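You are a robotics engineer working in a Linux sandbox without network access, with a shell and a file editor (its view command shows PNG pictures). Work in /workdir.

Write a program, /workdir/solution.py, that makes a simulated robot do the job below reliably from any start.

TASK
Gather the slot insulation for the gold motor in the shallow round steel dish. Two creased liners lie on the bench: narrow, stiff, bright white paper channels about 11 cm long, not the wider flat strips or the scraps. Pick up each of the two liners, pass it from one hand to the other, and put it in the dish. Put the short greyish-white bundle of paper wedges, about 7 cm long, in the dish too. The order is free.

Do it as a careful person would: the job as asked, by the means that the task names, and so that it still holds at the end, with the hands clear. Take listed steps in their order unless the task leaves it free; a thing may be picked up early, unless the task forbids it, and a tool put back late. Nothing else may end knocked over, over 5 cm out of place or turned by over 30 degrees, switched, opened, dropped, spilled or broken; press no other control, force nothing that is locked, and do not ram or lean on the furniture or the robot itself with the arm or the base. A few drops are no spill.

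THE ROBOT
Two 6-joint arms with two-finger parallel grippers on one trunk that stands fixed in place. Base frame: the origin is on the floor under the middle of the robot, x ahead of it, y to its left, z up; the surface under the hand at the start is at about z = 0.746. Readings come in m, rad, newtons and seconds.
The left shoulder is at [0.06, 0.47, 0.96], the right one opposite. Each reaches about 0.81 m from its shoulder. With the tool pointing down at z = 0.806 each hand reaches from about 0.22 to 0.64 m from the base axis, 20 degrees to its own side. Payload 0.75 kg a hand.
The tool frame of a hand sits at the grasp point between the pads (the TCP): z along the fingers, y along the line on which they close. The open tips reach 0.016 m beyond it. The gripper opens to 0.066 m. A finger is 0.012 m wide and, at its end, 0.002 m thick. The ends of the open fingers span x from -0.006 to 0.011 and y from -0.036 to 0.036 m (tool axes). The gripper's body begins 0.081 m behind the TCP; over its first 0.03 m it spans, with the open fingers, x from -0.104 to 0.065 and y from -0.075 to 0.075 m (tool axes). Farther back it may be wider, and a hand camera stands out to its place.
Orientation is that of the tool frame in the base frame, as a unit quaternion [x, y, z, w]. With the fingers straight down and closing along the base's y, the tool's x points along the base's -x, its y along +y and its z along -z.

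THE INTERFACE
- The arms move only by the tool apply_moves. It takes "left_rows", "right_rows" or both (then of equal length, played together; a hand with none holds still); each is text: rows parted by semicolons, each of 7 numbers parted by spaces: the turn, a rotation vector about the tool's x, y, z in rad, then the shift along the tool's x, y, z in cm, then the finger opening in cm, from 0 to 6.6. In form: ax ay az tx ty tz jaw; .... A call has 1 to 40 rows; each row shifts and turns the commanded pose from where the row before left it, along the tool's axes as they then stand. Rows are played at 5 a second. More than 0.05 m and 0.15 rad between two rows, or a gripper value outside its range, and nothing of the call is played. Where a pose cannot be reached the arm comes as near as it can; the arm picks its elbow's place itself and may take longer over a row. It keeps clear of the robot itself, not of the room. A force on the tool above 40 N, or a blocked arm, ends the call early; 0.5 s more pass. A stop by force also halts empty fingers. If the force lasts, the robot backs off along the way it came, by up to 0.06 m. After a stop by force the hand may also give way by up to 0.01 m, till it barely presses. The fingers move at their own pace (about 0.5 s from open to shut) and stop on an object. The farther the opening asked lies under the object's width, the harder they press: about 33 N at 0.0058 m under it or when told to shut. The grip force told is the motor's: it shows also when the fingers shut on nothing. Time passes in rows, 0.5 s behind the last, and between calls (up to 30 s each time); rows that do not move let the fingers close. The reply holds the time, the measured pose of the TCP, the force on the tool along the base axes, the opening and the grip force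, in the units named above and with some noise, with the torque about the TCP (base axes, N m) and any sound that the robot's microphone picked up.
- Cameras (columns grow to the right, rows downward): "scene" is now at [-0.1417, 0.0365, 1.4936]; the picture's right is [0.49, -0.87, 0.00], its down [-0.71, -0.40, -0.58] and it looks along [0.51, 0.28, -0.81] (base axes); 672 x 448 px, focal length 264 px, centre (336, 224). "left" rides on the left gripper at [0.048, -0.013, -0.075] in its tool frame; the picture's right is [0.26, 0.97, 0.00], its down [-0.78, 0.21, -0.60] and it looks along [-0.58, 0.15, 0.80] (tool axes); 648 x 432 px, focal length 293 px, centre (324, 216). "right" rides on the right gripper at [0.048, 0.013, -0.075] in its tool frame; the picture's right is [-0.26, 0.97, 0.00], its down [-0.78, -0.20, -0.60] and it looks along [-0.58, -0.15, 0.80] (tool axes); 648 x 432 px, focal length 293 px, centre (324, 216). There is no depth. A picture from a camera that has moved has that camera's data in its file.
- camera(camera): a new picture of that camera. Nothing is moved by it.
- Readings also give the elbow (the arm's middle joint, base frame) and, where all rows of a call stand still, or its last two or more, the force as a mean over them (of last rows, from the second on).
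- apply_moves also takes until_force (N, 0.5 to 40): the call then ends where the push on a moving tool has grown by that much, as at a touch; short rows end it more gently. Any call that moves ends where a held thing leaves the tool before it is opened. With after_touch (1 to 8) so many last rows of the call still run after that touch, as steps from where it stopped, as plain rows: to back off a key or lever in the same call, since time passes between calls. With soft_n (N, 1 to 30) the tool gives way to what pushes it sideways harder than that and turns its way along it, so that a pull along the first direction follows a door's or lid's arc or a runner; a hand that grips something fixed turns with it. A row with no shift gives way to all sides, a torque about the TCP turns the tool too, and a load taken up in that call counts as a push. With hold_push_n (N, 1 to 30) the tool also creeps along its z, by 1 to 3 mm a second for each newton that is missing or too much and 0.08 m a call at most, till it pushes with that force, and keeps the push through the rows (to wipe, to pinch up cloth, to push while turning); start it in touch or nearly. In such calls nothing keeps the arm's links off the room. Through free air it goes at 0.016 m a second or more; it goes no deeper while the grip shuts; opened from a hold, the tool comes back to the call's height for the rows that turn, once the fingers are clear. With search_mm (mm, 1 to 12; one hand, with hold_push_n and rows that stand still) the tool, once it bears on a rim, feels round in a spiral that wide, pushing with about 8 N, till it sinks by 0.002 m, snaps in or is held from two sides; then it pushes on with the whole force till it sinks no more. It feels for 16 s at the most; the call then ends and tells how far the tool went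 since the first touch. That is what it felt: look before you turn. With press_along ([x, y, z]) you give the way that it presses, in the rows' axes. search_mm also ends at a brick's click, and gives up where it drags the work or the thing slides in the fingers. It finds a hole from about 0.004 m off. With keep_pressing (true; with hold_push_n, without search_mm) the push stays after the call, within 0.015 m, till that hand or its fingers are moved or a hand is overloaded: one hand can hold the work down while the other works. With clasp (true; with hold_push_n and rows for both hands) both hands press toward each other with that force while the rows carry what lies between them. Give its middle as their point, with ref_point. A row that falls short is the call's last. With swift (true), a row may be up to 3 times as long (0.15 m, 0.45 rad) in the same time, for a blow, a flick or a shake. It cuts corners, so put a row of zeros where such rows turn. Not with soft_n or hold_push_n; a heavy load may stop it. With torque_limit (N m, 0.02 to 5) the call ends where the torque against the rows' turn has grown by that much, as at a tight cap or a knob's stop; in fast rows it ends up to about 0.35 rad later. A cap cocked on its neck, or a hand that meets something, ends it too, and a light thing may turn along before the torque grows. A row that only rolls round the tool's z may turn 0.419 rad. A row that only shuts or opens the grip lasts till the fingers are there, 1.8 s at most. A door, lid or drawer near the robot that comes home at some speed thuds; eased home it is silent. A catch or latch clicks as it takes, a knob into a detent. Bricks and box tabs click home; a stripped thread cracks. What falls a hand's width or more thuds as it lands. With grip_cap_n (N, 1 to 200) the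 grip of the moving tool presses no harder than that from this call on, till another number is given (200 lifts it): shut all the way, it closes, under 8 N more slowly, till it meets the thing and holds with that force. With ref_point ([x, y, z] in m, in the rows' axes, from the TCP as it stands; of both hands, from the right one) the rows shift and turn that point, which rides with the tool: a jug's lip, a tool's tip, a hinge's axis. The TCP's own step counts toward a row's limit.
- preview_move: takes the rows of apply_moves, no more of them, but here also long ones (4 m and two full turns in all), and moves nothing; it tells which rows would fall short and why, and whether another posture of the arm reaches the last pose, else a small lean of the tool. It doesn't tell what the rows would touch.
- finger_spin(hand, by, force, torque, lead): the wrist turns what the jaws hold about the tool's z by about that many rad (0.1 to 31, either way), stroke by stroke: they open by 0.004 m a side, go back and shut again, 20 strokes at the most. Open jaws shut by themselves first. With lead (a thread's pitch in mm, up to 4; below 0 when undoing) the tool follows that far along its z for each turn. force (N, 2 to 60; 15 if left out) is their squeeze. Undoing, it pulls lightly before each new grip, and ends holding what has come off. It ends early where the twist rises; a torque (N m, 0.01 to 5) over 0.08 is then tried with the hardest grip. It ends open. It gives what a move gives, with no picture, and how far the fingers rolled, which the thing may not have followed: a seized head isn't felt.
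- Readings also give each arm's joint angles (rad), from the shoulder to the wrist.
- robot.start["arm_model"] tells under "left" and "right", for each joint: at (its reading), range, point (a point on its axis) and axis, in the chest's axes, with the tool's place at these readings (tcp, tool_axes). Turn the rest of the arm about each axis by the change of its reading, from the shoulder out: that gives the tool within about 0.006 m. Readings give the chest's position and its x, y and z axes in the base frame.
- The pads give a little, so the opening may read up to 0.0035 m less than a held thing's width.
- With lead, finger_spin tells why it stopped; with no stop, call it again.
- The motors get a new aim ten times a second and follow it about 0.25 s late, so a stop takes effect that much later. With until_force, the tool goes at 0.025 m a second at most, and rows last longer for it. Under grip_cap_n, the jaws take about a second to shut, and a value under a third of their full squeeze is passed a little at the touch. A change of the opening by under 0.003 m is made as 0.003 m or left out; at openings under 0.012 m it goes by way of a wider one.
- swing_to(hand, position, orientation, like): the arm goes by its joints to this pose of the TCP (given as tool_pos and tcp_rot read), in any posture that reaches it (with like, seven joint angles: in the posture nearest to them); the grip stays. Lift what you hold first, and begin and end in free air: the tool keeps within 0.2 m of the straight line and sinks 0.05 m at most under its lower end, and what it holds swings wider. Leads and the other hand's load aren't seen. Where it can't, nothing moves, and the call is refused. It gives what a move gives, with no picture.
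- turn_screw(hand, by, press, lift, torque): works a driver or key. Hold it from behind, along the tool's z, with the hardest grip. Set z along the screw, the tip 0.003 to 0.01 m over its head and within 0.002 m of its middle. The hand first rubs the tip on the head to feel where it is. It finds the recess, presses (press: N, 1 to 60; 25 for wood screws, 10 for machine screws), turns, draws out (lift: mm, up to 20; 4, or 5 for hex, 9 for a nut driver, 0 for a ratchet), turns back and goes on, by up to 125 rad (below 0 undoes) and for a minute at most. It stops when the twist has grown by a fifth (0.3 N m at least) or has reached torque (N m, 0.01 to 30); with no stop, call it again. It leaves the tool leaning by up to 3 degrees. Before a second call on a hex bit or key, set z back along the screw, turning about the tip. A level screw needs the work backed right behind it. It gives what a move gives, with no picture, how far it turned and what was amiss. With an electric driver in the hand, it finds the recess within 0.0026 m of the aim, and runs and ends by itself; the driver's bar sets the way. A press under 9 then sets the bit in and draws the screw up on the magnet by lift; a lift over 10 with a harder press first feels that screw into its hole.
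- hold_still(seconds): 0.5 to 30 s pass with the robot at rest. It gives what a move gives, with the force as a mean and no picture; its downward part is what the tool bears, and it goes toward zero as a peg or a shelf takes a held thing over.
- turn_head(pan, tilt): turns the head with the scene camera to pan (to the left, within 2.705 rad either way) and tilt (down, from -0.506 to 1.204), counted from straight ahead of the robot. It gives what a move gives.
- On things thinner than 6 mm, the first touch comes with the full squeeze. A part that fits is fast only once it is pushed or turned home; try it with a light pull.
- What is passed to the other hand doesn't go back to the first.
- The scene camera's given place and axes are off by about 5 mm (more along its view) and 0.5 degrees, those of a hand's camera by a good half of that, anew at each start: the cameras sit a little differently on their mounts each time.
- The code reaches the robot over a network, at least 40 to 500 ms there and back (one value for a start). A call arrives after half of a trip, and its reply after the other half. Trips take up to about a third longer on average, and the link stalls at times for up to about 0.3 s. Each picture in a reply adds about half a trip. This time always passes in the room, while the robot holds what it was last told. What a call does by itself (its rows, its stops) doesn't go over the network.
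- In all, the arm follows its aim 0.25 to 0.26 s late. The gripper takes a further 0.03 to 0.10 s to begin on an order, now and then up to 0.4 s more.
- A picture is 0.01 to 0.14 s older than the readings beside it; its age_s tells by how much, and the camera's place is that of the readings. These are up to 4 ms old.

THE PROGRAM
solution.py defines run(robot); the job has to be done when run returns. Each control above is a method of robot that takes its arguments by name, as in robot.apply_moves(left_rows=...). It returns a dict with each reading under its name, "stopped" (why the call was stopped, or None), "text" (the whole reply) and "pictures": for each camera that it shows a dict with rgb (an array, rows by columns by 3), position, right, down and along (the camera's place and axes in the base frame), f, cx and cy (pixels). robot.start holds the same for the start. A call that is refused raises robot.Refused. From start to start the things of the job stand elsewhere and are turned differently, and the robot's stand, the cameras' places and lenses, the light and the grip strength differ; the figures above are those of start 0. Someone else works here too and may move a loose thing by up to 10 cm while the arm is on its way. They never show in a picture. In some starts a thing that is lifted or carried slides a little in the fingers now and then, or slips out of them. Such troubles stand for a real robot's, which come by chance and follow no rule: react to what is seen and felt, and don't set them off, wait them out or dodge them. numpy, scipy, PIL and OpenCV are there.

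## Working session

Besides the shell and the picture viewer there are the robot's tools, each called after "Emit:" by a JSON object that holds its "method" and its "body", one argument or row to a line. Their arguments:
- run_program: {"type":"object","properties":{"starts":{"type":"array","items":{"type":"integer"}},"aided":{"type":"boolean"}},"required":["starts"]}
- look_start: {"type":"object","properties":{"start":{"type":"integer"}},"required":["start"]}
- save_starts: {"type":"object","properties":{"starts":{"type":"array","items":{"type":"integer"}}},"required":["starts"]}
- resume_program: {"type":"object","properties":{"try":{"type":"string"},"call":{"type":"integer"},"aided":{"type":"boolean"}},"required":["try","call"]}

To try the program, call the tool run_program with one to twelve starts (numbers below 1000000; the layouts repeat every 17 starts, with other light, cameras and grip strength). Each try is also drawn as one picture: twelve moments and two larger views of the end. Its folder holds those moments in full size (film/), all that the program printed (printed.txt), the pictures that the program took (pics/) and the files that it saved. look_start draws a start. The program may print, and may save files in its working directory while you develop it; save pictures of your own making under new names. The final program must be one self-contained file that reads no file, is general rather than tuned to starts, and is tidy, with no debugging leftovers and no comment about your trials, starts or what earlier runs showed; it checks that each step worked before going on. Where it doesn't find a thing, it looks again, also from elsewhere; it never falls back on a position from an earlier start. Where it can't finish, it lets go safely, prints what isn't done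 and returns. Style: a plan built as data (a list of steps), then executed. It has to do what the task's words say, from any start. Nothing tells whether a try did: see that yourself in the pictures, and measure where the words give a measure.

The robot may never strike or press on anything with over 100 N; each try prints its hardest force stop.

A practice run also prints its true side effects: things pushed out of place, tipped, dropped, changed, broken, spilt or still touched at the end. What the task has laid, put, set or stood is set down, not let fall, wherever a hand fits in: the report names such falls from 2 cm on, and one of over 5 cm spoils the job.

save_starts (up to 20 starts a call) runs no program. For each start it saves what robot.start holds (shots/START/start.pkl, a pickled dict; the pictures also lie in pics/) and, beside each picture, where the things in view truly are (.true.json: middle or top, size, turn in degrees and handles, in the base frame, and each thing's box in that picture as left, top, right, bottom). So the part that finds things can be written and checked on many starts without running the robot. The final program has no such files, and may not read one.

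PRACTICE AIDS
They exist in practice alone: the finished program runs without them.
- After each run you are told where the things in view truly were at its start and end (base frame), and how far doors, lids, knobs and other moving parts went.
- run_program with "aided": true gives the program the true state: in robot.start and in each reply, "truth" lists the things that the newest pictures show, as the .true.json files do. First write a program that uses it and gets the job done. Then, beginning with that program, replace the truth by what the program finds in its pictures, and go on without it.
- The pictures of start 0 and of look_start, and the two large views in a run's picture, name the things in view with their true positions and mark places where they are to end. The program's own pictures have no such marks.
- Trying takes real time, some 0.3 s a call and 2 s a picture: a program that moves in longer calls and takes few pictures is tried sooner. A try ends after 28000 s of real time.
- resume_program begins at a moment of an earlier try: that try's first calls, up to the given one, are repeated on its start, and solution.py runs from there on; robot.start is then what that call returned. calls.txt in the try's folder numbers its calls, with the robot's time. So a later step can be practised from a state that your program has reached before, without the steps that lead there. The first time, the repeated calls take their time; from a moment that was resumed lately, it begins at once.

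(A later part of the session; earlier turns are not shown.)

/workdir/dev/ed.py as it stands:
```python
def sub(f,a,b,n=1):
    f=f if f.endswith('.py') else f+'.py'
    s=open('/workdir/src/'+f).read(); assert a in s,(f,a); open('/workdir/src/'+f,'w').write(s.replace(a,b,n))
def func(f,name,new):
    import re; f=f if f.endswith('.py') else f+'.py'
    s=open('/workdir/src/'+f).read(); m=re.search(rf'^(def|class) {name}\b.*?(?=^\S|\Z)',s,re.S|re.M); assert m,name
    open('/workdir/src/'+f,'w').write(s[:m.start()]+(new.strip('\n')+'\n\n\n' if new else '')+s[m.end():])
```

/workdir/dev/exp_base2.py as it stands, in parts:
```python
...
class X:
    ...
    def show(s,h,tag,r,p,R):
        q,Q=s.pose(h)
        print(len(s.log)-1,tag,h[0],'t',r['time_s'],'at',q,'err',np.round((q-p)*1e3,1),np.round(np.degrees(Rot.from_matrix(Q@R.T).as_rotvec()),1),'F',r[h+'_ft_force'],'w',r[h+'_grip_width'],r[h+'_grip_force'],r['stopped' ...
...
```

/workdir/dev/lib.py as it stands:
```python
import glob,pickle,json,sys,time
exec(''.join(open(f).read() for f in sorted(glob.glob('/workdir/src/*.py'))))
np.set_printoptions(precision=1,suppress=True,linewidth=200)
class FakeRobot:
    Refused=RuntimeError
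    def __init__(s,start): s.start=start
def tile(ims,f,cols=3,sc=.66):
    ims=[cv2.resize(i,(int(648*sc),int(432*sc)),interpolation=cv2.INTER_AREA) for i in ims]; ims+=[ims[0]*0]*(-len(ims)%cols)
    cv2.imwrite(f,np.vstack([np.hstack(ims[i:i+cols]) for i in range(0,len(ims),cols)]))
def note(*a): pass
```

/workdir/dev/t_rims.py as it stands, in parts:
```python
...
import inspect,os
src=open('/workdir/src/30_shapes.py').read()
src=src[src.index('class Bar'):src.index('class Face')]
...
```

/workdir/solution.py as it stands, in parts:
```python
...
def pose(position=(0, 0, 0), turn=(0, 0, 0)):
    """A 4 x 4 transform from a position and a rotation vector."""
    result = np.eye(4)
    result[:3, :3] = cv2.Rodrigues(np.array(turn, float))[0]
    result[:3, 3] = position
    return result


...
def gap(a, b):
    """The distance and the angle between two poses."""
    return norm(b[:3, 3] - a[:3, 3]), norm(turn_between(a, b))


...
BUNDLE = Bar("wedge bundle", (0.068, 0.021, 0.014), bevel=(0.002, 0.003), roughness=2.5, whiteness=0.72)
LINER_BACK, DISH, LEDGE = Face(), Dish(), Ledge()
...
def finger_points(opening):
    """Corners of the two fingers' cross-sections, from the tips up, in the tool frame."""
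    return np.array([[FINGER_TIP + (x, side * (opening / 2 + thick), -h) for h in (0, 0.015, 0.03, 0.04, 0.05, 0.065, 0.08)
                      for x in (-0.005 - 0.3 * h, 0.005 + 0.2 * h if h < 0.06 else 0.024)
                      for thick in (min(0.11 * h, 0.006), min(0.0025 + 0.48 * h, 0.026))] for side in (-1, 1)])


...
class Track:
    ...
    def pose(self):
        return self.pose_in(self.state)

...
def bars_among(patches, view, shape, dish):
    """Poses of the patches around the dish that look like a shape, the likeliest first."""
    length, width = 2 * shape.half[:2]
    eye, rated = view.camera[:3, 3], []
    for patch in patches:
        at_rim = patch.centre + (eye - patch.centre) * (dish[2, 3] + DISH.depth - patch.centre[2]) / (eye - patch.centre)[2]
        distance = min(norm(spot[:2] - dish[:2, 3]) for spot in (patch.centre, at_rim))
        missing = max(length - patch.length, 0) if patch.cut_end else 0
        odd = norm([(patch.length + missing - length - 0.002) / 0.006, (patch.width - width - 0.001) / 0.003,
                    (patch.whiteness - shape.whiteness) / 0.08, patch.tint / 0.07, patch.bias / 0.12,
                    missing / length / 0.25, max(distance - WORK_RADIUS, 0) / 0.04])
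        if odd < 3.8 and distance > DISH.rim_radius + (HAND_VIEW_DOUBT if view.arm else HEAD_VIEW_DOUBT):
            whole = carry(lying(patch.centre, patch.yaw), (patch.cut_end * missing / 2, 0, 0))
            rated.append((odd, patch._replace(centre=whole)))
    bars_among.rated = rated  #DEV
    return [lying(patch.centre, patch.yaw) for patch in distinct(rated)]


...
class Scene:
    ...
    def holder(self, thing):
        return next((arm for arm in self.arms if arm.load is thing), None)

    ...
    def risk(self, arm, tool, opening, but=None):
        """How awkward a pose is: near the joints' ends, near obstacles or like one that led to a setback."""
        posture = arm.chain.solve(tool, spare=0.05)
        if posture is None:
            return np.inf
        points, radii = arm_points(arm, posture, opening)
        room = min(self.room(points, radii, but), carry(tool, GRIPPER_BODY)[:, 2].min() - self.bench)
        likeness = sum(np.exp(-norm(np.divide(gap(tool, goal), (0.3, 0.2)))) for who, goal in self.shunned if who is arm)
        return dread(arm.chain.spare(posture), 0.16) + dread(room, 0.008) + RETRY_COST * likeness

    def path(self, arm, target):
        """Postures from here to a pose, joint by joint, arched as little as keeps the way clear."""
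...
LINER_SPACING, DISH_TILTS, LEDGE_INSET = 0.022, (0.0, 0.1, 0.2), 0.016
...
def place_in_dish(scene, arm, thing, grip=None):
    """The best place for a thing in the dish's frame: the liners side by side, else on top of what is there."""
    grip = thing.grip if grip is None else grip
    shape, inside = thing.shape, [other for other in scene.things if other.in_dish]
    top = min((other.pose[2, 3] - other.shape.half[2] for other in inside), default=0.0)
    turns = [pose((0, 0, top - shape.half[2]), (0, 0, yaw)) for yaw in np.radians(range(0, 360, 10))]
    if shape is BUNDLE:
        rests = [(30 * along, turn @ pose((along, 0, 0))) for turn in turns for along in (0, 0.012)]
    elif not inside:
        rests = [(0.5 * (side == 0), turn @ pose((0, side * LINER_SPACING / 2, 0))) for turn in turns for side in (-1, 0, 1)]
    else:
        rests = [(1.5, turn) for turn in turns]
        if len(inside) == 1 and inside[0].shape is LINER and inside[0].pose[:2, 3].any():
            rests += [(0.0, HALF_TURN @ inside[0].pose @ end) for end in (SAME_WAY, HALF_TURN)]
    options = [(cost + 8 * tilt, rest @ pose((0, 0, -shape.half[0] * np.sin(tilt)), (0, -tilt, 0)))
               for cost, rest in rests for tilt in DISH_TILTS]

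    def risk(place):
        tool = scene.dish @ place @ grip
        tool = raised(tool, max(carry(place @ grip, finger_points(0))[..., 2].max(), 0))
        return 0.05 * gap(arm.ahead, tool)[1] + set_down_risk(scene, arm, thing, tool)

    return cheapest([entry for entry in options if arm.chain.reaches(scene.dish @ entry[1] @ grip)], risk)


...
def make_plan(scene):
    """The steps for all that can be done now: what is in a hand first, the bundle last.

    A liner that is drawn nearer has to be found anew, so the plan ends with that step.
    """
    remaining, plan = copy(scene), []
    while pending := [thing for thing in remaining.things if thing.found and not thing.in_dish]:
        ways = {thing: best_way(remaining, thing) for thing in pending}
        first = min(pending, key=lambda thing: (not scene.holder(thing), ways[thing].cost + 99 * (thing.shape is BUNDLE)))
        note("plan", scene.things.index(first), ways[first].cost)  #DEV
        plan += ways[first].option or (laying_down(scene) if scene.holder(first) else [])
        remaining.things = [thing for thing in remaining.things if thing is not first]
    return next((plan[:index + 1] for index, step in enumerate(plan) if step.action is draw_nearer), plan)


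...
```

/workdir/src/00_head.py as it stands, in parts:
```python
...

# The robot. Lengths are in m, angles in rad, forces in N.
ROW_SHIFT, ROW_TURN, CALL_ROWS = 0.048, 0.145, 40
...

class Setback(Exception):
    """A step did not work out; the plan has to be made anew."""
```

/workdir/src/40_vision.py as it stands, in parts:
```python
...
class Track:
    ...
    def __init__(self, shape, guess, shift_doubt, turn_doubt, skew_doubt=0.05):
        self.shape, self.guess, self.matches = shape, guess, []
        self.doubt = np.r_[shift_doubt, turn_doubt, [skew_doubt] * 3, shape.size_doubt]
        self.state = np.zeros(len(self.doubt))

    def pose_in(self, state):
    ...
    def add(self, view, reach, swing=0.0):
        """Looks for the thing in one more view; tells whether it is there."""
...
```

Emit:
{"method": "run_program", "body": {
  "starts": [4012,215,673166,287862,797829,395967,853829,743993,902400,795845,703706,987131]
}}

```text
start 4012: the program ran to its end; ended at 282 s after 153 calls; force stops 0; side effects: none; picture: runs/038_start4012/film.png
truly, at the start (base frame, m): creased slot liner middle [0.324, 0.257, 0.746], turned 155.0 degrees; steel parts dish middle [0.49, 0.094, 0.763], turned 98.0 degrees; creased slot liner middle [0.257, -0.017, 0.746], turned -5.0 degrees; short wedge bundle middle [0.392, -0.117, 0.749], turned 93.0 degrees; open varnish can middle [0.542, -0.217, 0.827], turned 113.0 degrees; paper scrap middle [0.549, -0.025, 0.743], turned 93.0 degrees; paper offcut middle [0.567, 0.005, 0.743], its own corners [[0.553, 0.01, 0.742], [0.556, -0.006, 0.742], [0.581, -0.001, 0.742], [0.578, 0.015, 0.742]], 100% lying open; red wire offcut middle [0.602, -0.074, 0.744], turned 93.0 degrees; white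 wire offcut middle [0.524, -0.338, 0.744], turned 93.0 degrees; flat steel bar middle [0.582, -0.318, 0.748], turned 147.0 degrees
truly, at the end (base frame, m): creased slot liner middle [0.486, 0.095, 0.766], turned 146.0 degrees; steel parts dish middle [0.491, 0.094, 0.763], turned 97.0 degrees; creased slot liner middle [0.497, 0.102, 0.759], turned -121.0 degrees; short wedge bundle middle [0.482, 0.086, 0.776], turned 145.0 degrees; flat liner blank middle [0.427, -0.481, 0.743], its own corners [[0.443, -0.425, 0.742], [0.409, -0.425, 0.742], [0.411, -0.537, 0.742], [0.445, -0.537, 0.743]], 100% lying open; flat liner blank middle [0.434, -0.616, 0.743], its own corners [[0.445, -0.558, 0.742], [0.411, -0.562, 0.742], [0.422, -0.673, 0.742], [0.456, -0.67, 0.742]], 100% lying open; wooden tamping stick middle [0.539, -0.472, 0.749], turned 77.0 degrees; white wire offcut middle [0.524, -0.338, 0.744], turned 93.0 degrees; open varnish can middle [0.542, -0.217, 0.827], turned 113.0 degrees; flux tin lid middle [0.661, -0.575, 0.797], turned -107.0 degrees; flat steel bar middle [0.582, -0.318, 0.748], turned 147.0 degrees
Both liners and the wedge bundle are in the dish.

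start 215: the program ran to its end; ended at 296 s after 147 calls; force stops 0; side effects: none; picture: runs/038_start215/film.png
truly, at the start (base frame, m): creased slot liner middle [0.453, 0.128, 0.754], turned 101.0 degrees; steel parts dish middle [0.536, -0.004, 0.771], turned 80.0 degrees; creased slot liner middle [0.295, 0.079, 0.754], turned -138.0 degrees; short wedge bundle middle [0.472, -0.143, 0.757], turned 85.0 degrees; open varnish can middle [0.606, -0.263, 0.835], turned 105.0 degrees; paper scrap middle [0.64, -0.073, 0.751], turned 85.0 degrees; paper offcut middle [0.662, -0.047, 0.75], its own corners [[0.649, -0.039, 0.75], [0.65, -0.055, 0.75], [0.675, -0.054, 0.75], [0.674, -0.038, 0.75]], 100% lying open; red wire offcut middle [0.686, -0.129, 0.752], turned 85.0 degrees; white wire offcut middle [0.571, -0.38, 0.751], turned 85.0 degrees; paper scrap middle [0.63, 0.402, 0.751], turned 85.0 degrees; flat steel bar middle [0.631, -0.368, 0.755], turned 139.0 degrees
truly, at the end (base frame, m): creased slot liner middle [0.545, -0.009, 0.767], turned 132.0 degrees; steel parts dish middle [0.536, -0.004, 0.771], turned 80.0 degrees; creased slot liner middle [0.529, 0.007, 0.767], turned -48.0 degrees; short wedge bundle middle [0.542, 0.003, 0.778], turned 132.0 degrees; flat liner blank middle [0.455, -0.508, 0.75], its own corners [[0.479, -0.454, 0.75], [0.445, -0.45, 0.75], [0.431, -0.561, 0.75], [0.465, -0.565, 0.75]], 100% lying open; flat liner blank middle [0.443, -0.642, 0.75], its own corners [[0.462, -0.587, 0.75], [0.428, -0.585, 0.75], [0.423, -0.697, 0.75], [0.457, -0.699, 0.75]], 100% lying open; wooden tamping stick middle [0.567, -0.515, 0.757], turned 69.0 degrees; white wire offcut middle [0.571,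 -0.38, 0.751], turned 85.0 degrees; open varnish can middle [0.606, -0.263, 0.835], turned 105.0 degrees
Both liners and the wedge bundle are in the dish.

start 673166: the program ran to its end; ended at 285 s after 138 calls; force stops 0; side effects: none; picture: runs/038_start673166/film.png
truly, at the start (base frame, m): creased slot liner middle [0.324, 0.257, 0.755], turned 155.0 degrees; steel parts dish middle [0.49, 0.094, 0.772], turned 98.0 degrees; creased slot liner middle [0.257, -0.017, 0.755], turned -5.0 degrees; short wedge bundle middle [0.392, -0.117, 0.758], turned 93.0 degrees; open varnish can middle [0.542, -0.217, 0.836], turned 113.0 degrees; paper scrap middle [0.458, 0.25, 0.752], turned 93.0 degrees; paper scrap middle [0.549, -0.025, 0.752], turned 93.0 degrees; red wire offcut middle [0.602, -0.074, 0.753], turned 93.0 degrees; paper offcut middle [0.567, 0.005, 0.751], its own corners [[0.553, 0.01, 0.751], [0.556, -0.006, 0.751], [0.581, -0.001, 0.751], [0.578, 0.015, 0.751]], 100% lying open; white wire offcut middle [0.524, -0.338, 0.752], turned 93.0 degrees; flat steel bar middle [0.582, -0.318, 0.756], turned 147.0 degrees; flat liner blank middle [0.427, -0.481, 0.752], its own corners [[0.443, -0.425, 0.751], [0.409, -0.425, 0.751], [0.411, -0.537, 0.751], [0.445, -0.537, 0.751]], 100% lying open
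truly, at the end (base frame, m): creased slot liner middle [0.492, 0.097, 0.775], turned 142.0 degrees; steel parts dish middle [0.49, 0.094, 0.772], turned 98.0 degrees; creased slot liner middle [0.496, 0.106, 0.768], turned -118.0 degrees; short wedge bundle middle [0.48, 0.078, 0.783], turned 144.0 degrees; flat liner blank middle [0.427, -0.481, 0.752], its own corners [[0.443, -0.425, 0.751], [0.409, -0.425, 0.751], [0.411, -0.537, 0.751], [0.445, -0.537, 0.751]], 100% lying open; flat liner blank middle [0.434, -0.616, 0.752], its own corners [[0.445, -0.558, 0.751], [0.411, -0.562, 0.751], [0.422, -0.673, 0.751], [0.456, -0.67, 0.751]], 100% lying open; wooden tamping stick middle [0.539, -0.472, 0.758], turned 77.0 degrees; white wire offcut middle [0.524, -0.338, 0.752], turned 93.0 degrees; open varnish can middle [0.542, -0.217, 0.836], turned 113.0 degrees; flat steel bar middle [0.582, -0.318, 0.756], turned 147.0 degrees; flux tin lid middle [0.661, -0.575, 0.806], turned -107.0 degrees
Both liners and the wedge bundle are in the dish.

start 287862: the program ran to its end; ended at 276 s after 146 calls; force stops 0; side effects: none; picture: runs/038_start287862/film.png
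truly, at the start (base frame, m): creased slot liner middle [0.387, 0.096, 0.745], turned -20.0 degrees; steel parts dish middle [0.531, -0.024, 0.762], turned -94.0 degrees; creased slot liner middle [0.292, -0.048, 0.745], turned -61.0 degrees; short wedge bundle middle [0.415, -0.241, 0.748], turned 83.0 degrees; paper scrap middle [0.586, 0.3, 0.742], turned 83.0 degrees; open varnish can middle [0.547, -0.364, 0.826], turned 103.0 degrees; paper scrap middle [0.585, -0.175, 0.742], turned 83.0 degrees; paper offcut middle [0.608, -0.149, 0.741], its own corners [[0.595, -0.142, 0.741], [0.595, -0.158, 0.741], [0.621, -0.157, 0.741], [0.62, -0.141, 0.741]], 100% lying open; red wire offcut middle [0.629, -0.233, 0.743], turned 83.0 degrees
truly, at the end (base frame, m): creased slot liner middle [0.54, -0.031, 0.758], turned 130.0 degrees; steel parts dish middle [0.531, -0.024, 0.762], turned -94.0 degrees; creased slot liner middle [0.532, -0.022, 0.765], turned 41.0 degrees; short wedge bundle middle [0.527, -0.025, 0.775], turned 132.0 degrees; open varnish can middle [0.547, -0.364, 0.826], turned 103.0 degrees; flat liner blank middle [0.39, -0.605, 0.742], its own corners [[0.415, -0.552, 0.741], [0.381, -0.547, 0.741], [0.365, -0.658, 0.741], [0.398, -0.663, 0.741]], 100% lying open; white wire offcut middle [0.508, -0.481, 0.742], turned 83.0 degrees; wooden tamping stick middle [0.501, -0.615, 0.748], turned 68.0 degrees; flat steel bar middle [0.569, -0.47, 0.746], turned 137.0 degrees; flat liner blank middle [0.374, -0.739, 0.742], its own corners [[0.395, -0.684, 0.741], [0.361, -0.682, 0.741], [0.353, -0.794, 0.741], [0.387, -0.796, 0.741]], 100% lying open
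Both liners and the wedge bundle are in the dish.

start 797829: the program ran to its end; ended at 385 s after 214 calls; force stops 0; side effects: none; picture: runs/038_start797829/film.png
truly, at the start (base frame, m): creased slot liner middle [0.725, -0.401, 0.763], turned -97.0 degrees; steel parts dish middle [0.788, -0.595, 0.78], turned 57.0 degrees; creased slot liner middle [0.493, -0.604, 0.763], turned 18.0 degrees; short wedge bundle middle [0.554, -0.686, 0.766], turned 45.0 degrees
truly, at the end (base frame, m): creased slot liner middle [0.78, -0.599, 0.782], turned -101.0 degrees; steel parts dish middle [0.785, -0.595, 0.78], turned 55.0 degrees; creased slot liner middle [0.787, -0.596, 0.776], turned 79.0 degrees; short wedge bundle middle [0.765, -0.595, 0.793], turned 82.0 degrees; flat liner blank middle [0.307, -0.956, 0.76], its own corners [[0.36, -0.93, 0.759], [0.337, -0.905, 0.759], [0.255, -0.981, 0.759], [0.278, -1.006, 0.759]], 100% lying open
Both liners and the wedge bundle are in the dish.

start 395967: the program ran to its end; ended at 354 s after 178 calls; force stops 0; side effects: none; picture: runs/038_start395967/film.png
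truly, at the start (base frame, m): creased slot liner middle [0.357, 0.262, 0.746], turned -147.0 degrees; steel parts dish middle [0.52, 0.125, 0.763], turned -10.0 degrees; creased slot liner middle [0.352, 0.055, 0.746], turned -82.0 degrees; short wedge bundle middle [0.42, -0.115, 0.749], turned 89.0 degrees; open varnish can middle [0.563, -0.225, 0.827], turned 109.0 degrees; paper scrap middle [0.539, 0.44, 0.744], turned 89.0 degrees
truly, at the end (base frame, m): creased slot liner middle [0.517, 0.123, 0.766], turned -42.0 degrees; steel parts dish middle [0.52, 0.125, 0.763], turned -11.0 degrees; creased slot liner middle [0.524, 0.138, 0.759], turned -110.0 degrees; short wedge bundle middle [0.516, 0.126, 0.777], turned -121.0 degrees; flat liner blank middle [0.429, -0.48, 0.743], its own corners [[0.449, -0.425, 0.742], [0.415, -0.423, 0.742], [0.409, -0.535, 0.742], [0.443, -0.537, 0.743]], 100% lying open; flat liner blank middle [0.426, -0.615, 0.743], its own corners [[0.442, -0.558, 0.742], [0.408, -0.559, 0.742], [0.411, -0.671, 0.742], [0.445, -0.67, 0.742]], 100% lying open; wooden tamping stick middle [0.541, -0.479, 0.749], turned 73.0 degrees; white wire offcut middle [0.535, -0.345, 0.744], turned 89.0 degrees; open varnish can middle [0.563, -0.225, 0.827], turned 109.0 degrees; flux tin lid middle [0.656, -0.59, 0.797], turned -111.0 degrees; flat steel bar middle [0.595, -0.328, 0.748], turned 143.0 degrees
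Both liners and the wedge bundle are in the dish.

start 853829: the program ran to its end; ended at 259 s after 145 calls; force stops 0; side effects: none; picture: runs/038_start853829/film.png
truly, at the start (base frame, m): creased slot liner middle [0.342, 0.075, 0.761], turned -5.0 degrees; steel parts dish middle [0.574, -0.046, 0.778], turned 161.0 degrees; creased slot liner middle [0.339, -0.096, 0.761], turned 77.0 degrees; short wedge bundle middle [0.533, -0.22, 0.764], turned 91.0 degrees; open varnish can middle [0.681, -0.324, 0.842], turned 111.0 degrees; white wire offcut middle [0.659, -0.445, 0.759], turned 91.0 degrees; paper scrap middle [0.692, -0.132, 0.758], turned 91.0 degrees; red wire offcut middle [0.744, -0.182, 0.759], turned 91.0 degrees; flat liner blank middle [0.559, -0.585, 0.758], its own corners [[0.577, -0.529, 0.757], [0.543, -0.529, 0.757], [0.542, -0.641, 0.757], [0.575, -0.641, 0.757]], 100% lying open; flat steel bar middle [0.718, -0.426, 0.763], turned 145.0 degrees
truly, at the end (base frame, m): creased slot liner middle [0.583, -0.056, 0.774], turned 120.0 degrees; steel parts dish middle [0.574, -0.046, 0.778], turned 161.0 degrees; creased slot liner middle [0.567, -0.035, 0.774], turned 121.0 degrees; short wedge bundle middle [0.556, -0.058, 0.786], turned -167.0 degrees; flat liner blank middle [0.559, -0.585, 0.758], its own corners [[0.577, -0.529, 0.757], [0.543, -0.529, 0.757], [0.542, -0.641, 0.757], [0.575, -0.641, 0.757]], 100% lying open
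Both liners and the wedge bundle are in the dish.

start 743993: the program ran to its end; ended at 347 s after 180 calls; force stops 0; side effects: none; picture: runs/038_start743993/film.png
truly, at the start (base frame, m): creased slot liner middle [0.344, 0.164, 0.758], turned -64.0 degrees; steel parts dish middle [0.516, 0.127, 0.775], turned -92.0 degrees; creased slot liner middle [0.289, 0.003, 0.758], turned -137.0 degrees; short wedge bundle middle [0.501, -0.075, 0.761], turned 95.0 degrees; open varnish can middle [0.654, -0.169, 0.839], turned 115.0 degrees; paper scrap middle [0.654, 0.023, 0.755], turned 95.0 degrees; paper offcut middle [0.671, 0.053, 0.754], its own corners [[0.657, 0.058, 0.754], [0.66, 0.042, 0.754], [0.685, 0.048, 0.754], [0.682, 0.063, 0.754]], 100% lying open; white wire offcut middle [0.639, -0.292, 0.755], turned 95.0 degrees; red wire offcut middle [0.709, -0.024, 0.756], turned 95.0 degrees
truly, at the end (base frame, m): creased slot liner middle [0.514, 0.124, 0.777], turned -40.0 degrees; steel parts dish middle [0.516, 0.127, 0.775], turned -93.0 degrees; creased slot liner middle [0.522, 0.135, 0.771], turned 67.0 degrees; short wedge bundle middle [0.515, 0.125, 0.788], turned -122.0 degrees; flat liner blank middle [0.548, -0.437, 0.755], its own corners [[0.562, -0.38, 0.754], [0.528, -0.382, 0.754], [0.533, -0.494, 0.754], [0.567, -0.492, 0.754]], 100% lying open; flat liner blank middle [0.559, -0.572, 0.755], its own corners [[0.568, -0.514, 0.754], [0.534, -0.518, 0.754], [0.549, -0.629, 0.754], [0.583, -0.625, 0.754]], 100% lying open; paper scrap middle [0.554, 0.295, 0.755], turned 95.0 degrees
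Both liners and the wedge bundle are in the dish.

start 902400: the program ran to its end; ended at 287 s after 152 calls; force stops 0; side effects: none; picture: runs/038_start902400/film.png
truly, at the start (base frame, m): creased slot liner middle [0.35, 0.123, 0.758], turned 68.0 degrees; steel parts dish middle [0.535, 0.083, 0.775], turned -19.0 degrees; creased slot liner middle [0.357, 0.055, 0.758], turned 90.0 degrees; short wedge bundle middle [0.524, -0.173, 0.761], turned 87.0 degrees; open varnish can middle [0.663, -0.288, 0.84], turned 107.0 degrees; paper scrap middle [0.66, 0.377, 0.756], turned 87.0 degrees; paper scrap middle [0.689, -0.097, 0.755], turned 87.0 degrees
truly, at the end (base frame, m): creased slot liner middle [0.537, 0.084, 0.778], turned 142.0 degrees; steel parts dish middle [0.535, 0.083, 0.775], turned -19.0 degrees; creased slot liner middle [0.543, 0.091, 0.771], turned 59.0 degrees; short wedge bundle middle [0.522, 0.063, 0.786], turned 140.0 degrees; flat liner blank middle [0.521, -0.538, 0.755], its own corners [[0.543, -0.484, 0.755], [0.509, -0.481, 0.755], [0.499, -0.593, 0.755], [0.533, -0.596, 0.755]], 100% lying open; flat liner blank middle [0.514, -0.673, 0.755], its own corners [[0.531, -0.617, 0.755], [0.497, -0.617, 0.755], [0.496, -0.729, 0.755], [0.53, -0.729, 0.755]], 100% lying open; wooden tamping stick middle [0.633, -0.542, 0.761], turned 71.0 degrees; white wire offcut middle [0.631, -0.407, 0.756], turned 87.0 degrees
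Both liners and the wedge bundle are in the dish.

start 795845: the program ran to its end; ended at 340 s after 184 calls; force stops 0; side effects: none; picture: runs/038_start795845/film.png
truly, at the start (base frame, m): creased slot liner middle [0.341, 0.164, 0.759], turned -52.0 degrees; steel parts dish middle [0.622, 0.145, 0.776], turned 163.0 degrees; creased slot liner middle [0.436, -0.031, 0.759], turned -15.0 degrees; short wedge bundle middle [0.53, -0.108, 0.762], turned 93.0 degrees; open varnish can middle [0.679, -0.208, 0.84], turned 113.0 degrees
truly, at the end (base frame, m): creased slot liner middle [0.618, 0.132, 0.772], turned -112.0 degrees; steel parts dish middle [0.622, 0.145, 0.776], turned 163.0 degrees; creased slot liner middle [0.623, 0.154, 0.772], turned -109.0 degrees; short wedge bundle middle [0.625, 0.153, 0.783], turned -136.0 degrees; flat liner blank middle [0.563, -0.472, 0.756], its own corners [[0.58, -0.416, 0.755], [0.546, -0.416, 0.755], [0.547, -0.528, 0.755], [0.581, -0.527, 0.755]], 100% lying open; flat liner blank middle [0.569, -0.607, 0.756], its own corners [[0.581, -0.549, 0.755], [0.547, -0.552, 0.755], [0.558, -0.664, 0.755], [0.591, -0.661, 0.755]], 100% lying open
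Both liners and the wedge bundle are in the dish.

start 703706: the program ran to its end; ended at 329 s after 142 calls; force stops 0; side effects: none; picture: runs/038_start703706/film.png
truly, at the start (base frame, m): creased slot liner middle [0.23, 0.146, 0.746], turned -111.0 degrees; steel parts dish middle [0.458, -0.02, 0.763], turned -107.0 degrees; creased slot liner middle [0.28, 0.053, 0.746], turned 88.0 degrees; short wedge bundle middle [0.401, -0.136, 0.749], turned 86.0 degrees; open varnish can middle [0.538, -0.253, 0.827], turned 106.0 degrees; paper scrap middle [0.568, -0.063, 0.743], turned 86.0 degrees; red wire offcut middle [0.615, -0.118, 0.744], turned 86.0 degrees; paper offcut middle [0.589, -0.036, 0.743], its own corners [[0.576, -0.029, 0.742], [0.577, -0.045, 0.742], [0.602, -0.043, 0.742], [0.601, -0.027, 0.742]], 100% lying open; white wire offcut middle [0.505, -0.372, 0.744], turned 86.0 degrees; flat steel bar middle [0.566, -0.358, 0.748], turned 140.0 degrees
truly, at the end (base frame, m): creased slot liner middle [0.454, -0.011, 0.759], turned 129.0 degrees; steel parts dish middle [0.458, -0.02, 0.763], turned -107.0 degrees; creased slot liner middle [0.468, -0.028, 0.759], turned -50.0 degrees; short wedge bundle middle [0.465, -0.014, 0.771], turned 139.0 degrees; flat liner blank middle [0.392, -0.502, 0.743], its own corners [[0.415, -0.448, 0.742], [0.381, -0.444, 0.742], [0.37, -0.555, 0.742], [0.403, -0.559, 0.742]], 100% lying open; wooden tamping stick middle [0.504, -0.507, 0.749], turned 71.0 degrees; flat liner blank middle [0.383, -0.636, 0.743], its own corners [[0.401, -0.581, 0.742], [0.367, -0.58, 0.742], [0.365, -0.692, 0.742], [0.399, -0.693, 0.742]], 100% lying open; white wire offcut middle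 [0.505, -0.372, 0.744], turned 86.0 degrees; open varnish can middle [0.538, -0.253, 0.827], turned 106.0 degrees; flat steel bar middle [0.566, -0.358, 0.748], turned 140.0 degrees; flux tin lid middle [0.614, -0.623, 0.797], turned -114.0 degrees; spiral notebook middle [0.662, -0.568, 0.801], turned 158.0 degrees
Both liners and the wedge bundle are in the dish.

start 987131: the program ran to its end; ended at 269 s after 148 calls; force stops 0; side effects: none; picture: runs/038_start987131/film.png
truly, at the start (base frame, m): creased slot liner middle [0.474, 0.274, 0.754], turned -116.0 degrees; steel parts dish middle [0.481, 0.062, 0.771], turned 16.0 degrees; creased slot liner middle [0.311, 0.02, 0.754], turned 60.0 degrees; short wedge bundle middle [0.473, -0.088, 0.757], turned 89.0 degrees; open varnish can middle [0.615, -0.199, 0.835], turned 109.0 degrees; white wire offcut middle [0.588, -0.318, 0.752], turned 89.0 degrees; paper scrap middle [0.636, -0.007, 0.751], turned 89.0 degrees; red wire offcut middle [0.685, -0.06, 0.752], turned 89.0 degrees
truly, at the end (base frame, m): creased slot liner middle [0.482, 0.063, 0.773], turned -40.0 degrees; steel parts dish middle [0.482, 0.062, 0.771], turned 15.0 degrees; creased slot liner middle [0.491, 0.071, 0.767], turned 59.0 degrees; short wedge bundle middle [0.475, 0.057, 0.783], turned 139.0 degrees; flat liner blank middle [0.482, -0.454, 0.751], its own corners [[0.502, -0.399, 0.75], [0.468, -0.397, 0.75], [0.462, -0.509, 0.75], [0.496, -0.511, 0.751]], 100% lying open; flat liner blank middle [0.479, -0.589, 0.751], its own corners [[0.494, -0.532, 0.75], [0.46, -0.533, 0.75], [0.464, -0.645, 0.75], [0.498, -0.644, 0.75]], 100% lying open; wooden tamping stick middle [0.594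, -0.453, 0.757], turned 73.0 degrees; white wire offcut middle [0.588, -0.318, 0.752], turned 89.0 degrees
Both liners and the wedge bundle are in the dish.
```

```bash
cd /workdir && python dev/health.py 038 | tail -30; cat src/10_geometry.py; cat dev/build.sh; cat src/*.py | grep -v '#DEV' > /tmp/final.py; awk 'length>120{print FILENAME": "FNR": "length}' /tmp/final.py; python - <<'E'
import re,ast
s=open('/tmp/final.py').read()
t=ast.parse(s)
names=set()
for n in ast.walk(t):
    if isinstance(n,(ast.FunctionDef,ast.ClassDef)): names.add(n.name)
    elif isinstance(n,ast.Name) and isinstance(n.ctx,ast.Store): names.add(n.id)
    elif isinstance(n,ast.Attribute) and isinstance(n.ctx,ast.Store): names.add(n.attr)
    elif isinstance(n,ast.alias): names.add(n.asname or n.name)
print([n for n in names if len(re.findall(r'\b'+re.escape(n)+r'\b',s))<2])
print(len(s.splitlines()))
E
python -m pyflakes /tmp/final.py
```

```text
038_start215 pL1 hR1 dR1 pL0 hR0 dR0 pR2 dR2 | 
038_start287862 pL1 hR1 dR1 pR0 hL0 dL0 pR2 dR2 | 54 lag21.0 F12.4; 122 lag0.0 F16.3
038_start395967 pR0 hL0 dL0 pL1 hR1 dR1 pR2 BR2 pL2 dL2 | 157 touch [-2.2  2.1 -6. ]
038_start4012 pR1 hL1 dL1 pL0 hR0 dR0 pR2 dR2 | 
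038_start673166 pR0 hL0 dL0 pL1 hR1 dR1 pR2 dR2 | 
038_start703706 pL0 hR0 dR0 pL1 hR1 dR1 pR2 dR2 | 
038_start743993 pR1 hL1 dL1 pL0 hR0 dR0 pR2 BR2 pL2 dL2 | #18 hand liner 0.69 d7 sk3 sz-5
038_start795845 pR1 hL1 dL1 pR0 hL0 dL0 pR2 BR2 pL2 dL2 | 
038_start797829 s1 pR0 ER0 pL0 hR0 dR0 pR1 ER1 pL1 hR1 dR1 pR2 dR2 | 173 lag14.26 F8.5; 192 touch [-3.1  0.8 -4.8]
038_start853829 pL1 hR1 dR1 pL0 hR0 dR0 pR2 dR2 | 36 take [0.9 5.4 0.3]; 58 lag18.0 F9.5; 123 touch [-1.3  0.3 -5.3]
038_start902400 pR0 hL0 dL0 pL1 hR1 dR1 pR2 dR2 | 
038_start987131 pR0 hL0 dL0 pL1 hR1 dR1 pR2 dR2 | 107 lag18.0 F9.3; 126 touch [-1.3  0.3 -5.2]
# ---------------------------------------------------------------- geometry

def pose(position=(0, 0, 0), turn=(0, 0, 0)):
    """A 4 x 4 transform from a position and a rotation vector."""
    result = np.eye(4)
    result[:3, :3] = cv2.Rodrigues(np.array(turn, float))[0]
    result[:3, 3] = position
    return result


def frame(position, axes):
    """A 4 x 4 transform from a position and its three axes, as columns."""
    u, _, vt = np.linalg.svd(axes)
    result = pose(position)
    result[:3, :3] = u @ vt
    return result


def camera_pose(picture):
    return frame(picture["position"], np.column_stack([picture[axis] for axis in ("right", "down", "along")]))


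def carry(transform, points):
    return np.asarray(points) @ transform[:3, :3].T + transform[:3, 3]


def shifted(transform, offset):
    return pose(offset) @ transform


def raised(transform, height):
    return shifted(transform, (0, 0, height))


def turn_between(a, b):
    return Rotation.from_matrix(a[:3, :3].T @ b[:3, :3]).as_rotvec()


def gap(a, b):
    """The distance and the angle between two poses."""
    return norm(b[:3, 3] - a[:3, 3]), norm(turn_between(a, b))


def blend(a, b, share):
    return shifted(a @ pose(turn=turn_between(a, b) * share), (b[:3, 3] - a[:3, 3]) * share)


def eased(count):
    """Shares of a move, row by row, that begin and end slowly."""
    s = np.arange(1, count + 1) / count
    return s * s * (3 - 2 * s)


def lying(position, yaw):
    """The pose of a thing that lies level: x along its length, z down."""
    return pose(position, (0, 0, yaw)) @ pose(turn=(np.pi, 0, 0))


def heading(transform):
    return np.arctan2(transform[1, 0], transform[0, 0])


def box_distance(points, half):
    beyond = np.abs(points) - half
    return norm(np.maximum(beyond, 0), axis=-1) + np.minimum(beyond.max(axis=-1), 0)


#!/bin/bash
cd /workdir; cat src/*.py dev/logwrap.py $1 > solution.py; python3 -m py_compile solution.py
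/tmp/final.py: 435: 123
/tmp/final.py: 763: 124
/tmp/final.py: 900: 121
/tmp/final.py: 1055: 125
/tmp/final.py: 1582: 122
[]
1623
python3.13: No module named pyflakes
```

```bash
cd /workdir && for n in 435 763 900 1055 1582; do sed -n "${n}p" /tmp/final.py; done; python - <<'E'
import sys; sys.path.insert(0,'dev')
from ed import *
s=open('src/00_head.py').read()
a,b=s.index('# The robot. Lengths'),s.index('class Setback')
s=s[:a]+'''# Lengths are in m, angles in rad and forces in N.

# The interface's limits, the gripper, and the plate that carries both arms, with the room to keep from it.
ROW_SHIFT, ROW_TURN, CALL_ROWS = 0.048, 0.145, 40
FULL_OPENING, GRIP_FORCE = 0.066, 16
FINGER_TIP = np.array([0.0025, 0.0, 0.016])
PLATE_FRONT, PLATE_SIDE, PLATE_TOP = 0.1755, 0.58, 0.833
PLATE_GUARD, PLATE_ROOM = 0.008, 0.02

# The soft joints: how far each trails its command, the least move that counts, and how fast each may go.
FRICTION_LEAD = np.array([0.003, 0.004, 0.005, 0.004, 0.004, 0.004])
USUAL_SAG = np.array([0.0, 0.028, 0.007, 0.0, 0.0, 0.0])
MOST_LEAD = np.array([0.012, 0.085, 0.04, 0.025, 0.03, 0.025])
JOINT_SLACK = np.array([0.001, 0.001, 0.0015, 0.004, 0.003, 0.006])
JOINT_PACE = np.array([0.05, 0.05, 0.07, 0.1, 0.09, 0.09])
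LEAST_BEND, TOOL_PLAY = 0.25, 0.001

# Feeling for a surface.
TOUCH_STEP, TOUCH_FORCE, USUAL_DRAG, MOST_LAG = 0.003, 3.5, 5.5, 0.03

# Where the hands wait, how they arch over the bench, and the room that they keep on the way.
HOME_OFFSET, ASIDE_YAW = (0.27, 0.0, 0.12), 0.8
LIFTING_JOINTS = np.array([(0, 1, 0, 0, 0, 0), (0, 1, 0, 0, -1, 0)])
LIFT, TRAVEL_ROOM, CLUTTER_HEIGHT, CAN_DOUBT, LIGHT_ALLOWANCE = 0.1, 0.04, 0.03, 0.012, 0.008

# Searching: the bench's height till it is measured, and how far from the dish or its last place a thing may be.
ROUGH_BENCH, WORK_RADIUS, MOST_STRAY = 0.75, 0.3, 0.2
HEAD_VIEW_DOUBT, HAND_VIEW_DOUBT = 0.008, 0.05

# The pictures: the least rise over two pixels at an edge, and the shares of an outline that have to show.
EDGE_RISE = 8
LEAST_SUPPORT, MID_AIR_SUPPORT, SURE_SUPPORT, CLEAR_SUPPORT = 0.55, 0.62, 0.72, 0.85

# Planning: what detours and repeated poses cost, and how often to try.
DETOUR_COST, RETRY_COST = 7.0, 1.0
MOST_PLANS, MOST_TRIES, TRIES_IN_HOLD = 16, 4, 3


'''+s[b:]
open('src/00_head.py','w').write(s)
sub('30_shapes','''    return np.array([[FINGER_TIP + (x, side * (opening / 2 + thick), -h) for h in (0, 0.015, 0.03, 0.04, 0.05, 0.065, 0.08)
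''','''    return np.array([[FINGER_TIP + (x, side * (opening / 2 + thick), -h)
                      for h in (0, 0.015, 0.03, 0.04, 0.05, 0.065, 0.08)
''')
sub('40_vision','''        at_rim = patch.centre + (eye - patch.centre) * (dish[2, 3] + DISH.depth - patch.centre[2]) / (eye - patch.centre)[2]
''','''        sight = eye - patch.centre
        at_rim = patch.centre + sight * (dish[2, 3] + DISH.depth - patch.centre[2]) / sight[2]
''')
sub('50_scene','''        likeness = sum(np.exp(-norm(np.divide(gap(tool, goal), (0.3, 0.2)))) for who, goal in self.shunned if who is arm)
''','''        likeness = sum(np.exp(-norm(np.divide(gap(tool, goal), (0.3, 0.2))))
                       for who, goal in self.shunned if who is arm)
''')
sub('60_choices','''        rests = [(0.5 * (side == 0), turn @ pose((0, side * LINER_SPACING / 2, 0))) for turn in turns for side in (-1, 0, 1)]
''','''        rests = [(0.5 * (side == 0), turn @ pose((0, side * LINER_SPACING / 2, 0)))
                 for turn in turns for side in (-1, 0, 1)]
''')
sub('80_plan','''        first = min(pending, key=lambda thing: (not scene.holder(thing), ways[thing].cost + 99 * (thing.shape is BUNDLE)))
''','''        first = min(pending, key=lambda thing: (not scene.holder(thing), ways[thing].option is None,
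                                                thing.shape is BUNDLE, ways[thing].cost))
''')
E
cat > dev/final.sh <<'E'
#!/bin/bash
cd /workdir; cat src/*.py | grep -v '#DEV' | python3 -c "import sys; print(sys.stdin.read().rstrip())" > solution.py; python3 -m py_compile solution.py
E
chmod +x dev/final.sh; grep -n "#DEV" src/*.py | grep -v "note(" ; grep -n -E "\.support\b" src/*.py | head -20
```

```text
    return np.array([[FINGER_TIP + (x, side * (opening / 2 + thick), -h) for h in (0, 0.015, 0.03, 0.04, 0.05, 0.065, 0.08)
        at_rim = patch.centre + (eye - patch.centre) * (dish[2, 3] + DISH.depth - patch.centre[2]) / (eye - patch.centre)[2]
        likeness = sum(np.exp(-norm(np.divide(gap(tool, goal), (0.3, 0.2)))) for who, goal in self.shunned if who is arm)
        rests = [(0.5 * (side == 0), turn @ pose((0, side * LINER_SPACING / 2, 0))) for turn in turns for side in (-1, 0, 1)]
        first = min(pending, key=lambda thing: (not scene.holder(thing), ways[thing].cost + 99 * (thing.shape is BUNDLE)))
src/40_vision.py:217:        self.trace = (view, support, state, doubt, len(self.matches))  #DEV
src/40_vision.py:322:    bars_among.rated = rated  #DEV
src/40_vision.py:366:    find_can.score = score.max()  #DEV
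src/50_scene.py:110:                self.arch = arch  #DEV
src/70_steps.py:187:    arm.view()  #DEV
src/70_steps.py:254:    arm.view()  #DEV
src/40_vision.py:218:        self.support = support
src/40_vision.py:340:            if (merit := track.support - 0.1 * out_of_place) > best_merit:
src/70_steps.py:116:    if not seen or track.shape is LINER_BACK and track.support < MID_AIR_SUPPORT:
src/70_steps.py:146:        if track.add(view, 0.012) and track.support > SURE_SUPPORT:
src/70_steps.py:218:        if track.support > CLEAR_SUPPORT:
```

```bash
cd /workdir && python - <<'E'
import sys; sys.path.insert(0,'dev')
from ed import *
sub('40_vision','''        self.state = np.zeros(len(self.doubt))
''','''        self.state, self.support = np.zeros(len(self.doubt)), 0.0
''')
E
cat dev/layouts.py dev/t_plan2.py; cd dev; python layouts.py | head -60
```

```text
import json,glob,pickle,numpy as np
R={}
for d in sorted(glob.glob('shots/*'),key=lambda d:int(d[6:])):
    s=int(d.split('/')[1]);T={}
    for f in glob.glob(d+'/pics/*.true.json'):
        for t in json.load(open(f))['things']:
            nm=next((w for w in('creased','bundle','dish','can') if w in t['name']),None)
            if nm: T.setdefault(nm,set()).add(tuple(int(round(x*1e3)) for x in t['centre'][:2]))
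    c=np.array(min(T['dish']));k=next((k for k in R if k[0]==s%17 and abs(c-k[1]).max()<4),(s%17,tuple(c)))
    R.setdefault(k,[[sorted(T.get(k,[])) for k in('dish','creased','bundle')],pickle.load(open(d+'/start.pkl','rb'))['head pan, tilt'],[]])[2].append(s)
for k,v in sorted(R.items()): print(k[0],*v[0],'head',*np.round(v[1],2),':',*v[2])
from t_plan import *
def setarm(a,T):
    R=a.link.readings;R[a.side+'_tool_pos']=T[:3,3];R[a.side+'_tcp_rot']=Rotation.from_matrix(T[:3,:3]).as_quat();p=a.chain.solve(T);R[a.side+'_joint angles']=[0]*5+[p[4],0];R[a.side+'_grip_width']=a.opening;return p
def go(sc,a,T):
    try: n=len(sc.path(a,T));r='' if sc.arch<.3 else f'arch{sc.arch:.2f}'
    except Setback as e: r='PATHFAIL'
    setarm(a,T);return r
def home(sc,a): a.load=None;a.opening=.066;return go(sc,a,a.home)
def at(g): return round(abs(carry(g,FINGER_TIP)[0])*1e3)
REPS=[0,17,34,1,52,2,3,4,55,38,39,5,40,57,6,23,7,24,42,8,9,43,10,28,11,45,12,13,14,31,65,15,49,16]
for s in map(int,sys.argv[1:]) if sys.argv[1][0] not in 'ab' else REPS[sys.argv[1]=='b'::2]:
    sc=mk(s);t0=time.time();o=[];plan=make_plan(sc);t1=time.time()-t0
    for st in plan:
        a,th=st.arguments[:2];n=st.action.__name__
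        c=CHOOSERS[st.action][0](sc,*st.arguments);g=c.option
        if g is None: o.append(n+' INFEASIBLE');break
        if n=='pick_up':
            o.append(f'| {a.side[0].upper()} {c.cost:.1f} {lean(g)}/{at(g)}/c{abs(np.degrees(np.arcsin(g[2,1]))):.0f}'+go(sc,a,th.pose@g@FAR_LOOK));a.opening=.02;setarm(a,raised(th.pose@g,.1));a.load=th;th.grip=g if g[1,1]>0 else HALF_TURN@g
        if n=='hand_over':
            gv=sc.other(a);c=place_to_meet(sc,gv,th,g);P=c.option
            o.append(f'meet {c.cost:.1f} {lean(g)}/{at(g)}'+go(sc,gv,P@th.grip)+go(sc,a,P@OVERTURN@g@TAKER_LOOK));a.opening=.015;setarm(a,P@OVERTURN@g);gv.load=None;a.load=th;th.grip=g;setarm(gv,gv.tool@BACK_OFF);o[-1]+=home(sc,gv)
        if n=='put_in_dish':
            o.append(f'put {c.cost:.1f} z{g[2,3]*1e3:.0f}'+go(sc,a,vantage(sc,a,sc.dish@g@th.grip,DISH_LOOK)));setarm(a,raised(sc.dish@g@th.grip,.1));th.in_dish=True
            th.pose=pose((*g[:2, 3], carry(g,th.shape.points)[:,2].max() - th.shape.half[2]), (0, 0, heading(g)));o[-1]+=home(sc,a)
        if n=='draw_nearer': o.append(f'| DRAW {c.cost:.1f}');th.pose=g
        if n[:3]=='lay':
            o.append(f'{n[7:].upper()} {c.cost:.1f}'+go(sc,a,raised(g@th.grip,.1)));th.pose=g;o[-1]+=home(sc,a)
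    print(s,f'{t1:.0f}s',*o,'' if all(t.in_dish for t in sc.things) else 'UNFINISHED',flush=True)
```

```bash
cd /workdir && python dev/layouts.py | cut -c1-150; cat dev/t_plan.py
```

```text
0 [(490, 94)] [(257, -18), (324, 257)] [(392, -117)] head 0.51 0.95 : 0 51 68 85 221 238 306
0 [(540, 96)] [(307, -15), (374, 259)] [(442, -115)] head 0.1 0.84 : 204 289
0 [(579, 817)] [(346, 815), (493, 574)] [(659, 599)] head 0.92 0.47 : 17 255
0 [(597, -51)] [(364, -163), (431, 112)] [(500, -262)] head -0.08 0.84 : 34
0 [(653, 750)] [(420, 748), (567, 506)] [(733, 531)] head 0.44 0.66 : 272
1 [(531, -24)] [(292, -48), (387, 96)] [(415, -241)] head -0.35 0.87 : 1 18 35 205 222 239 256 290
1 [(648, 113)] [(409, 89), (504, 233)] [(532, -104)] head 0.39 0.88 : 52 273 307
2 [(577, 87)] [(376, -127), (396, 180)] [(477, -143)] head 0.19 1.02 : 2 19 36 53 206 240 257 274 291 308
2 [(787, -595)] [(493, -604), (725, -401)] [(554, -686)] head -0.26 0.65 : 223
3 [(520, 125)] [(352, 55), (357, 262)] [(420, -115)] head 0.43 0.88 : 3 20 37 54 207 224 241 275 292 309
3 [(696, -673)] [(527, -604), (677, -461)] [(455, -772)] head -0.92 0.76 : 258
4 [(473, 1)] [(238, -48), (241, 123)] [(432, -173)] head 0.26 1.0 : 4 21 276 293 310
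4 [(574, -46)] [(339, -96), (342, 75)] [(533, -220)] head -0.08 0.87 : 55 208 225 259
4 [(661, -644)] [(460, -513), (583, -394)] [(509, -738)] head -0.76 0.72 : 38 242
5 [(516, 127)] [(289, 3), (344, 164)] [(501, -75)] head 0.04 0.78 : 209 277
5 [(573, 19)] [(325, 91), (477, 166)] [(419, -113)] head 0.05 1.07 : 39 226 243 260 311
5 [(578, -18)] [(352, -142), (407, 19)] [(563, -220)] head 0.25 0.78 : 5 22 56 294
6 [(435, 88)] [(250, 128), (257, 61)] [(424, -168)] head -0.11 1.01 : 40 74 227 244 261 295 312
6 [(530, -17)] [(345, 23), (351, -44)] [(518, -273)] head -0.43 0.85 : 57
6 [(535, 83)] [(350, 123), (357, 55)] [(524, -173)] head -0.04 0.79 : 6 91 210 278
6 [(634, -614)] [(488, -507), (531, -455)] [(444, -786)] head -0.39 0.61 : 23
7 [(505, -304)] [(250, -297), (320, -91)] [(262, -417)] head -0.58 1.09 : 7
7 [(572, 142)] [(291, 162), (386, -33)] [(480, -110)] head -0.08 0.92 : 24 41 58 75 92 228 245 279 313
7 [(614, 696)] [(401, 511), (606, 441)] [(727, 452)] head 0.6 0.59 : 296
7 [(622, 145)] [(341, 164), (436, -31)] [(530, -108)] head -0.01 0.96 : 211 262
8 [(458, -20)] [(230, 146), (280, 53)] [(401, -136)] head -0.04 1.0 : 42 59 229 246 280
8 [(558, -27)] [(330, 140), (380, 46)] [(501, -143)] head -0.02 0.77 : 8 25 212 263 297 314
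9 [(430, 14)] [(260, -29), (423, 225)] [(422, -137)] head -0.11 1.07 : 9 26 230 298
9 [(479, -38)] [(309, -80), (472, 174)] [(471, -188)] head -0.04 1.08 : 43 60 247 315
9 [(481, 63)] [(311, 20), (474, 274)] [(473, -88)] head -0.07 0.81 : 213 264 281
10 [(571, -40)] [(391, -24), (402, 172)] [(423, -220)] head 0.31 0.87 : 10 27 44 61 78 231 248 265 282 299 316
10 [(703, -205)] [(523, -189), (534, 7)] [(555, -386)] head -0.32 0.85 : 214
11 [(482, -49)] [(240, 34), (398, 83)] [(417, -188)] head -0.11 0.89 : 28 62 79 266 300 317
11 [(536, -4)] [(295, 79), (453, 128)] [(472, -143)] head -0.43 0.83 : 215
11 [(581, -58)] [(340, 25), (498, 74)] [(517, -197)] head 0.33 0.96 : 11 283
11 [(590, 41)] [(349, 124), (507, 173)] [(526, -97)] head 0.12 0.97 : 45 232 249
12 [(510, -28)] [(279, -102), (300, 48)] [(486, -178)] head -0.38 1.02 : 12 29 46 63 216 233 250 267 284 301 318
13 [(482, 43)] [(335, 20), (407, 206)] [(450, -131)] head 0.35 1.01 : 13 30 47 64 200 217 234 251 268 285 302
13 [(694, -705)] [(574, -617), (756, -537)] [(549, -805)] head -0.45 0.66 : 10009
14 [(543, 40)] [(256, 35), (353, 166)] [(473, -116)] head -0.17 0.87 : 14
14 [(591, -12)] [(305, -17), (401, 115)] [(521, -168)] head 0.0 0.91 : 31 48 82 218 235 269 286
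14 [(612, -716)] [(406, -517), (567, -492)] [(453, -777)] head -0.4 0.73 : 65 201 252 303
15 [(499, 3)] [(355, -57), (390, 185)] [(470, -162)] head -0.25 0.76 : 15 32 66 202 219 236 253 270 287 304
15 [(568, 761)] [(362, 814), (509, 617)] [(664, 625)] head 1.09 0.87 : 49
16 [(466, 38)] [(297, 57), (439, 219)] [(494, -119)] head 0.31 0.88 : 16 33 50 67 203 220 237 254 271 288 305
from lib import *
import os
def mk(s):
    st=pickle.load(open(f'shots/{s}/start.pkl','rb'));sc=Scene(FakeRobot(st));T={}
    for c in('scene','left','right'):
        for t in json.load(open(f'shots/{s}/pics/000_{c}.true.json'))['things']: T[(t['name'],tuple(t['centre']))]=t
    T=list(T.values());it=iter(sc.things[:2]);b=None
    for t in T:
        n=t['name'];c=np.array(t['centre']);c[:2]+=(c[:2]-[-.14,0])*float(os.environ.get('OUT',0))
        if 'creased' in n: th=next(it);th.pose=lying(c,np.radians(t[K]+90));th.found=True;sc.bench=c[2]-.004
        if 'bundle' in n: th=sc.things[2];th.pose=lying(c,np.radians(t[K]+90));th.found=True;b=c;by=np.radians(t[K]-93)
        if 'dish' in n: sc.dish=lying(c-[0,0,.018],0)
        if 'varnish' in n: sc.can=c
    if sc.can is None: sc.can=b+pose(turn=(0,0,by))[:3,:3]@[.15,-.1,0]
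    sc.bench_points=[carry(t.pose,t.shape.points) for t in sc.things if t.found]+[sc.dish[:3,3]]
    for a in sc.arms:
        sc.link.readings[a.side+'_tool_pos']=a.home[:3,3];sc.link.readings[a.side+'_tcp_rot']=Rotation.from_matrix(a.home[:3,:3]).as_quat()
    return sc
K=[k for k in json.load(open(f'shots/0/pics/000_scene.true.json'))['things'][0] if 'yaw' in k or 'turn' in k][0]
def lean(g): return None if g is None else round(np.degrees(np.arcsin(-g[2,0])))
if __name__=='__main__':
  for s in range(17):
    sc=mk(s);t0=time.time();o=[f'{s:2}']
    for th in sc.things:
        if not th.found: o.append('missing');continue
        o.append('|')
        if th.shape is BUNDLE:
            keep=[t.pose for t in sc.things[:2]]
            for t,y in zip(sc.things[:2],(-.012,.012)): t.in_dish=True;t.pose=pose((0,y,-.004))
        for a in sc.arms:
            c=grip_on_bench(sc,a,th,th.shape is BUNDLE);o.append(f'{a.side[0]} {c.cost:4.1f} {str(lean(c.pose)):4}')
    for t,p in zip(sc.things[:2],keep): t.in_dish=False;t.pose=p
    o.append('| take')
    for a in sc.arms:
        c=grip_to_take(sc,a,sc.things[0]);o.append(f'{a.side[0]} {c.cost:4.1f} {lean(c.pose)} d={norm((sc.dish[:3,3]-a.chain.shoulder)[:2]):.2f}')
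    print(*o,round(time.time()-t0,1))
```

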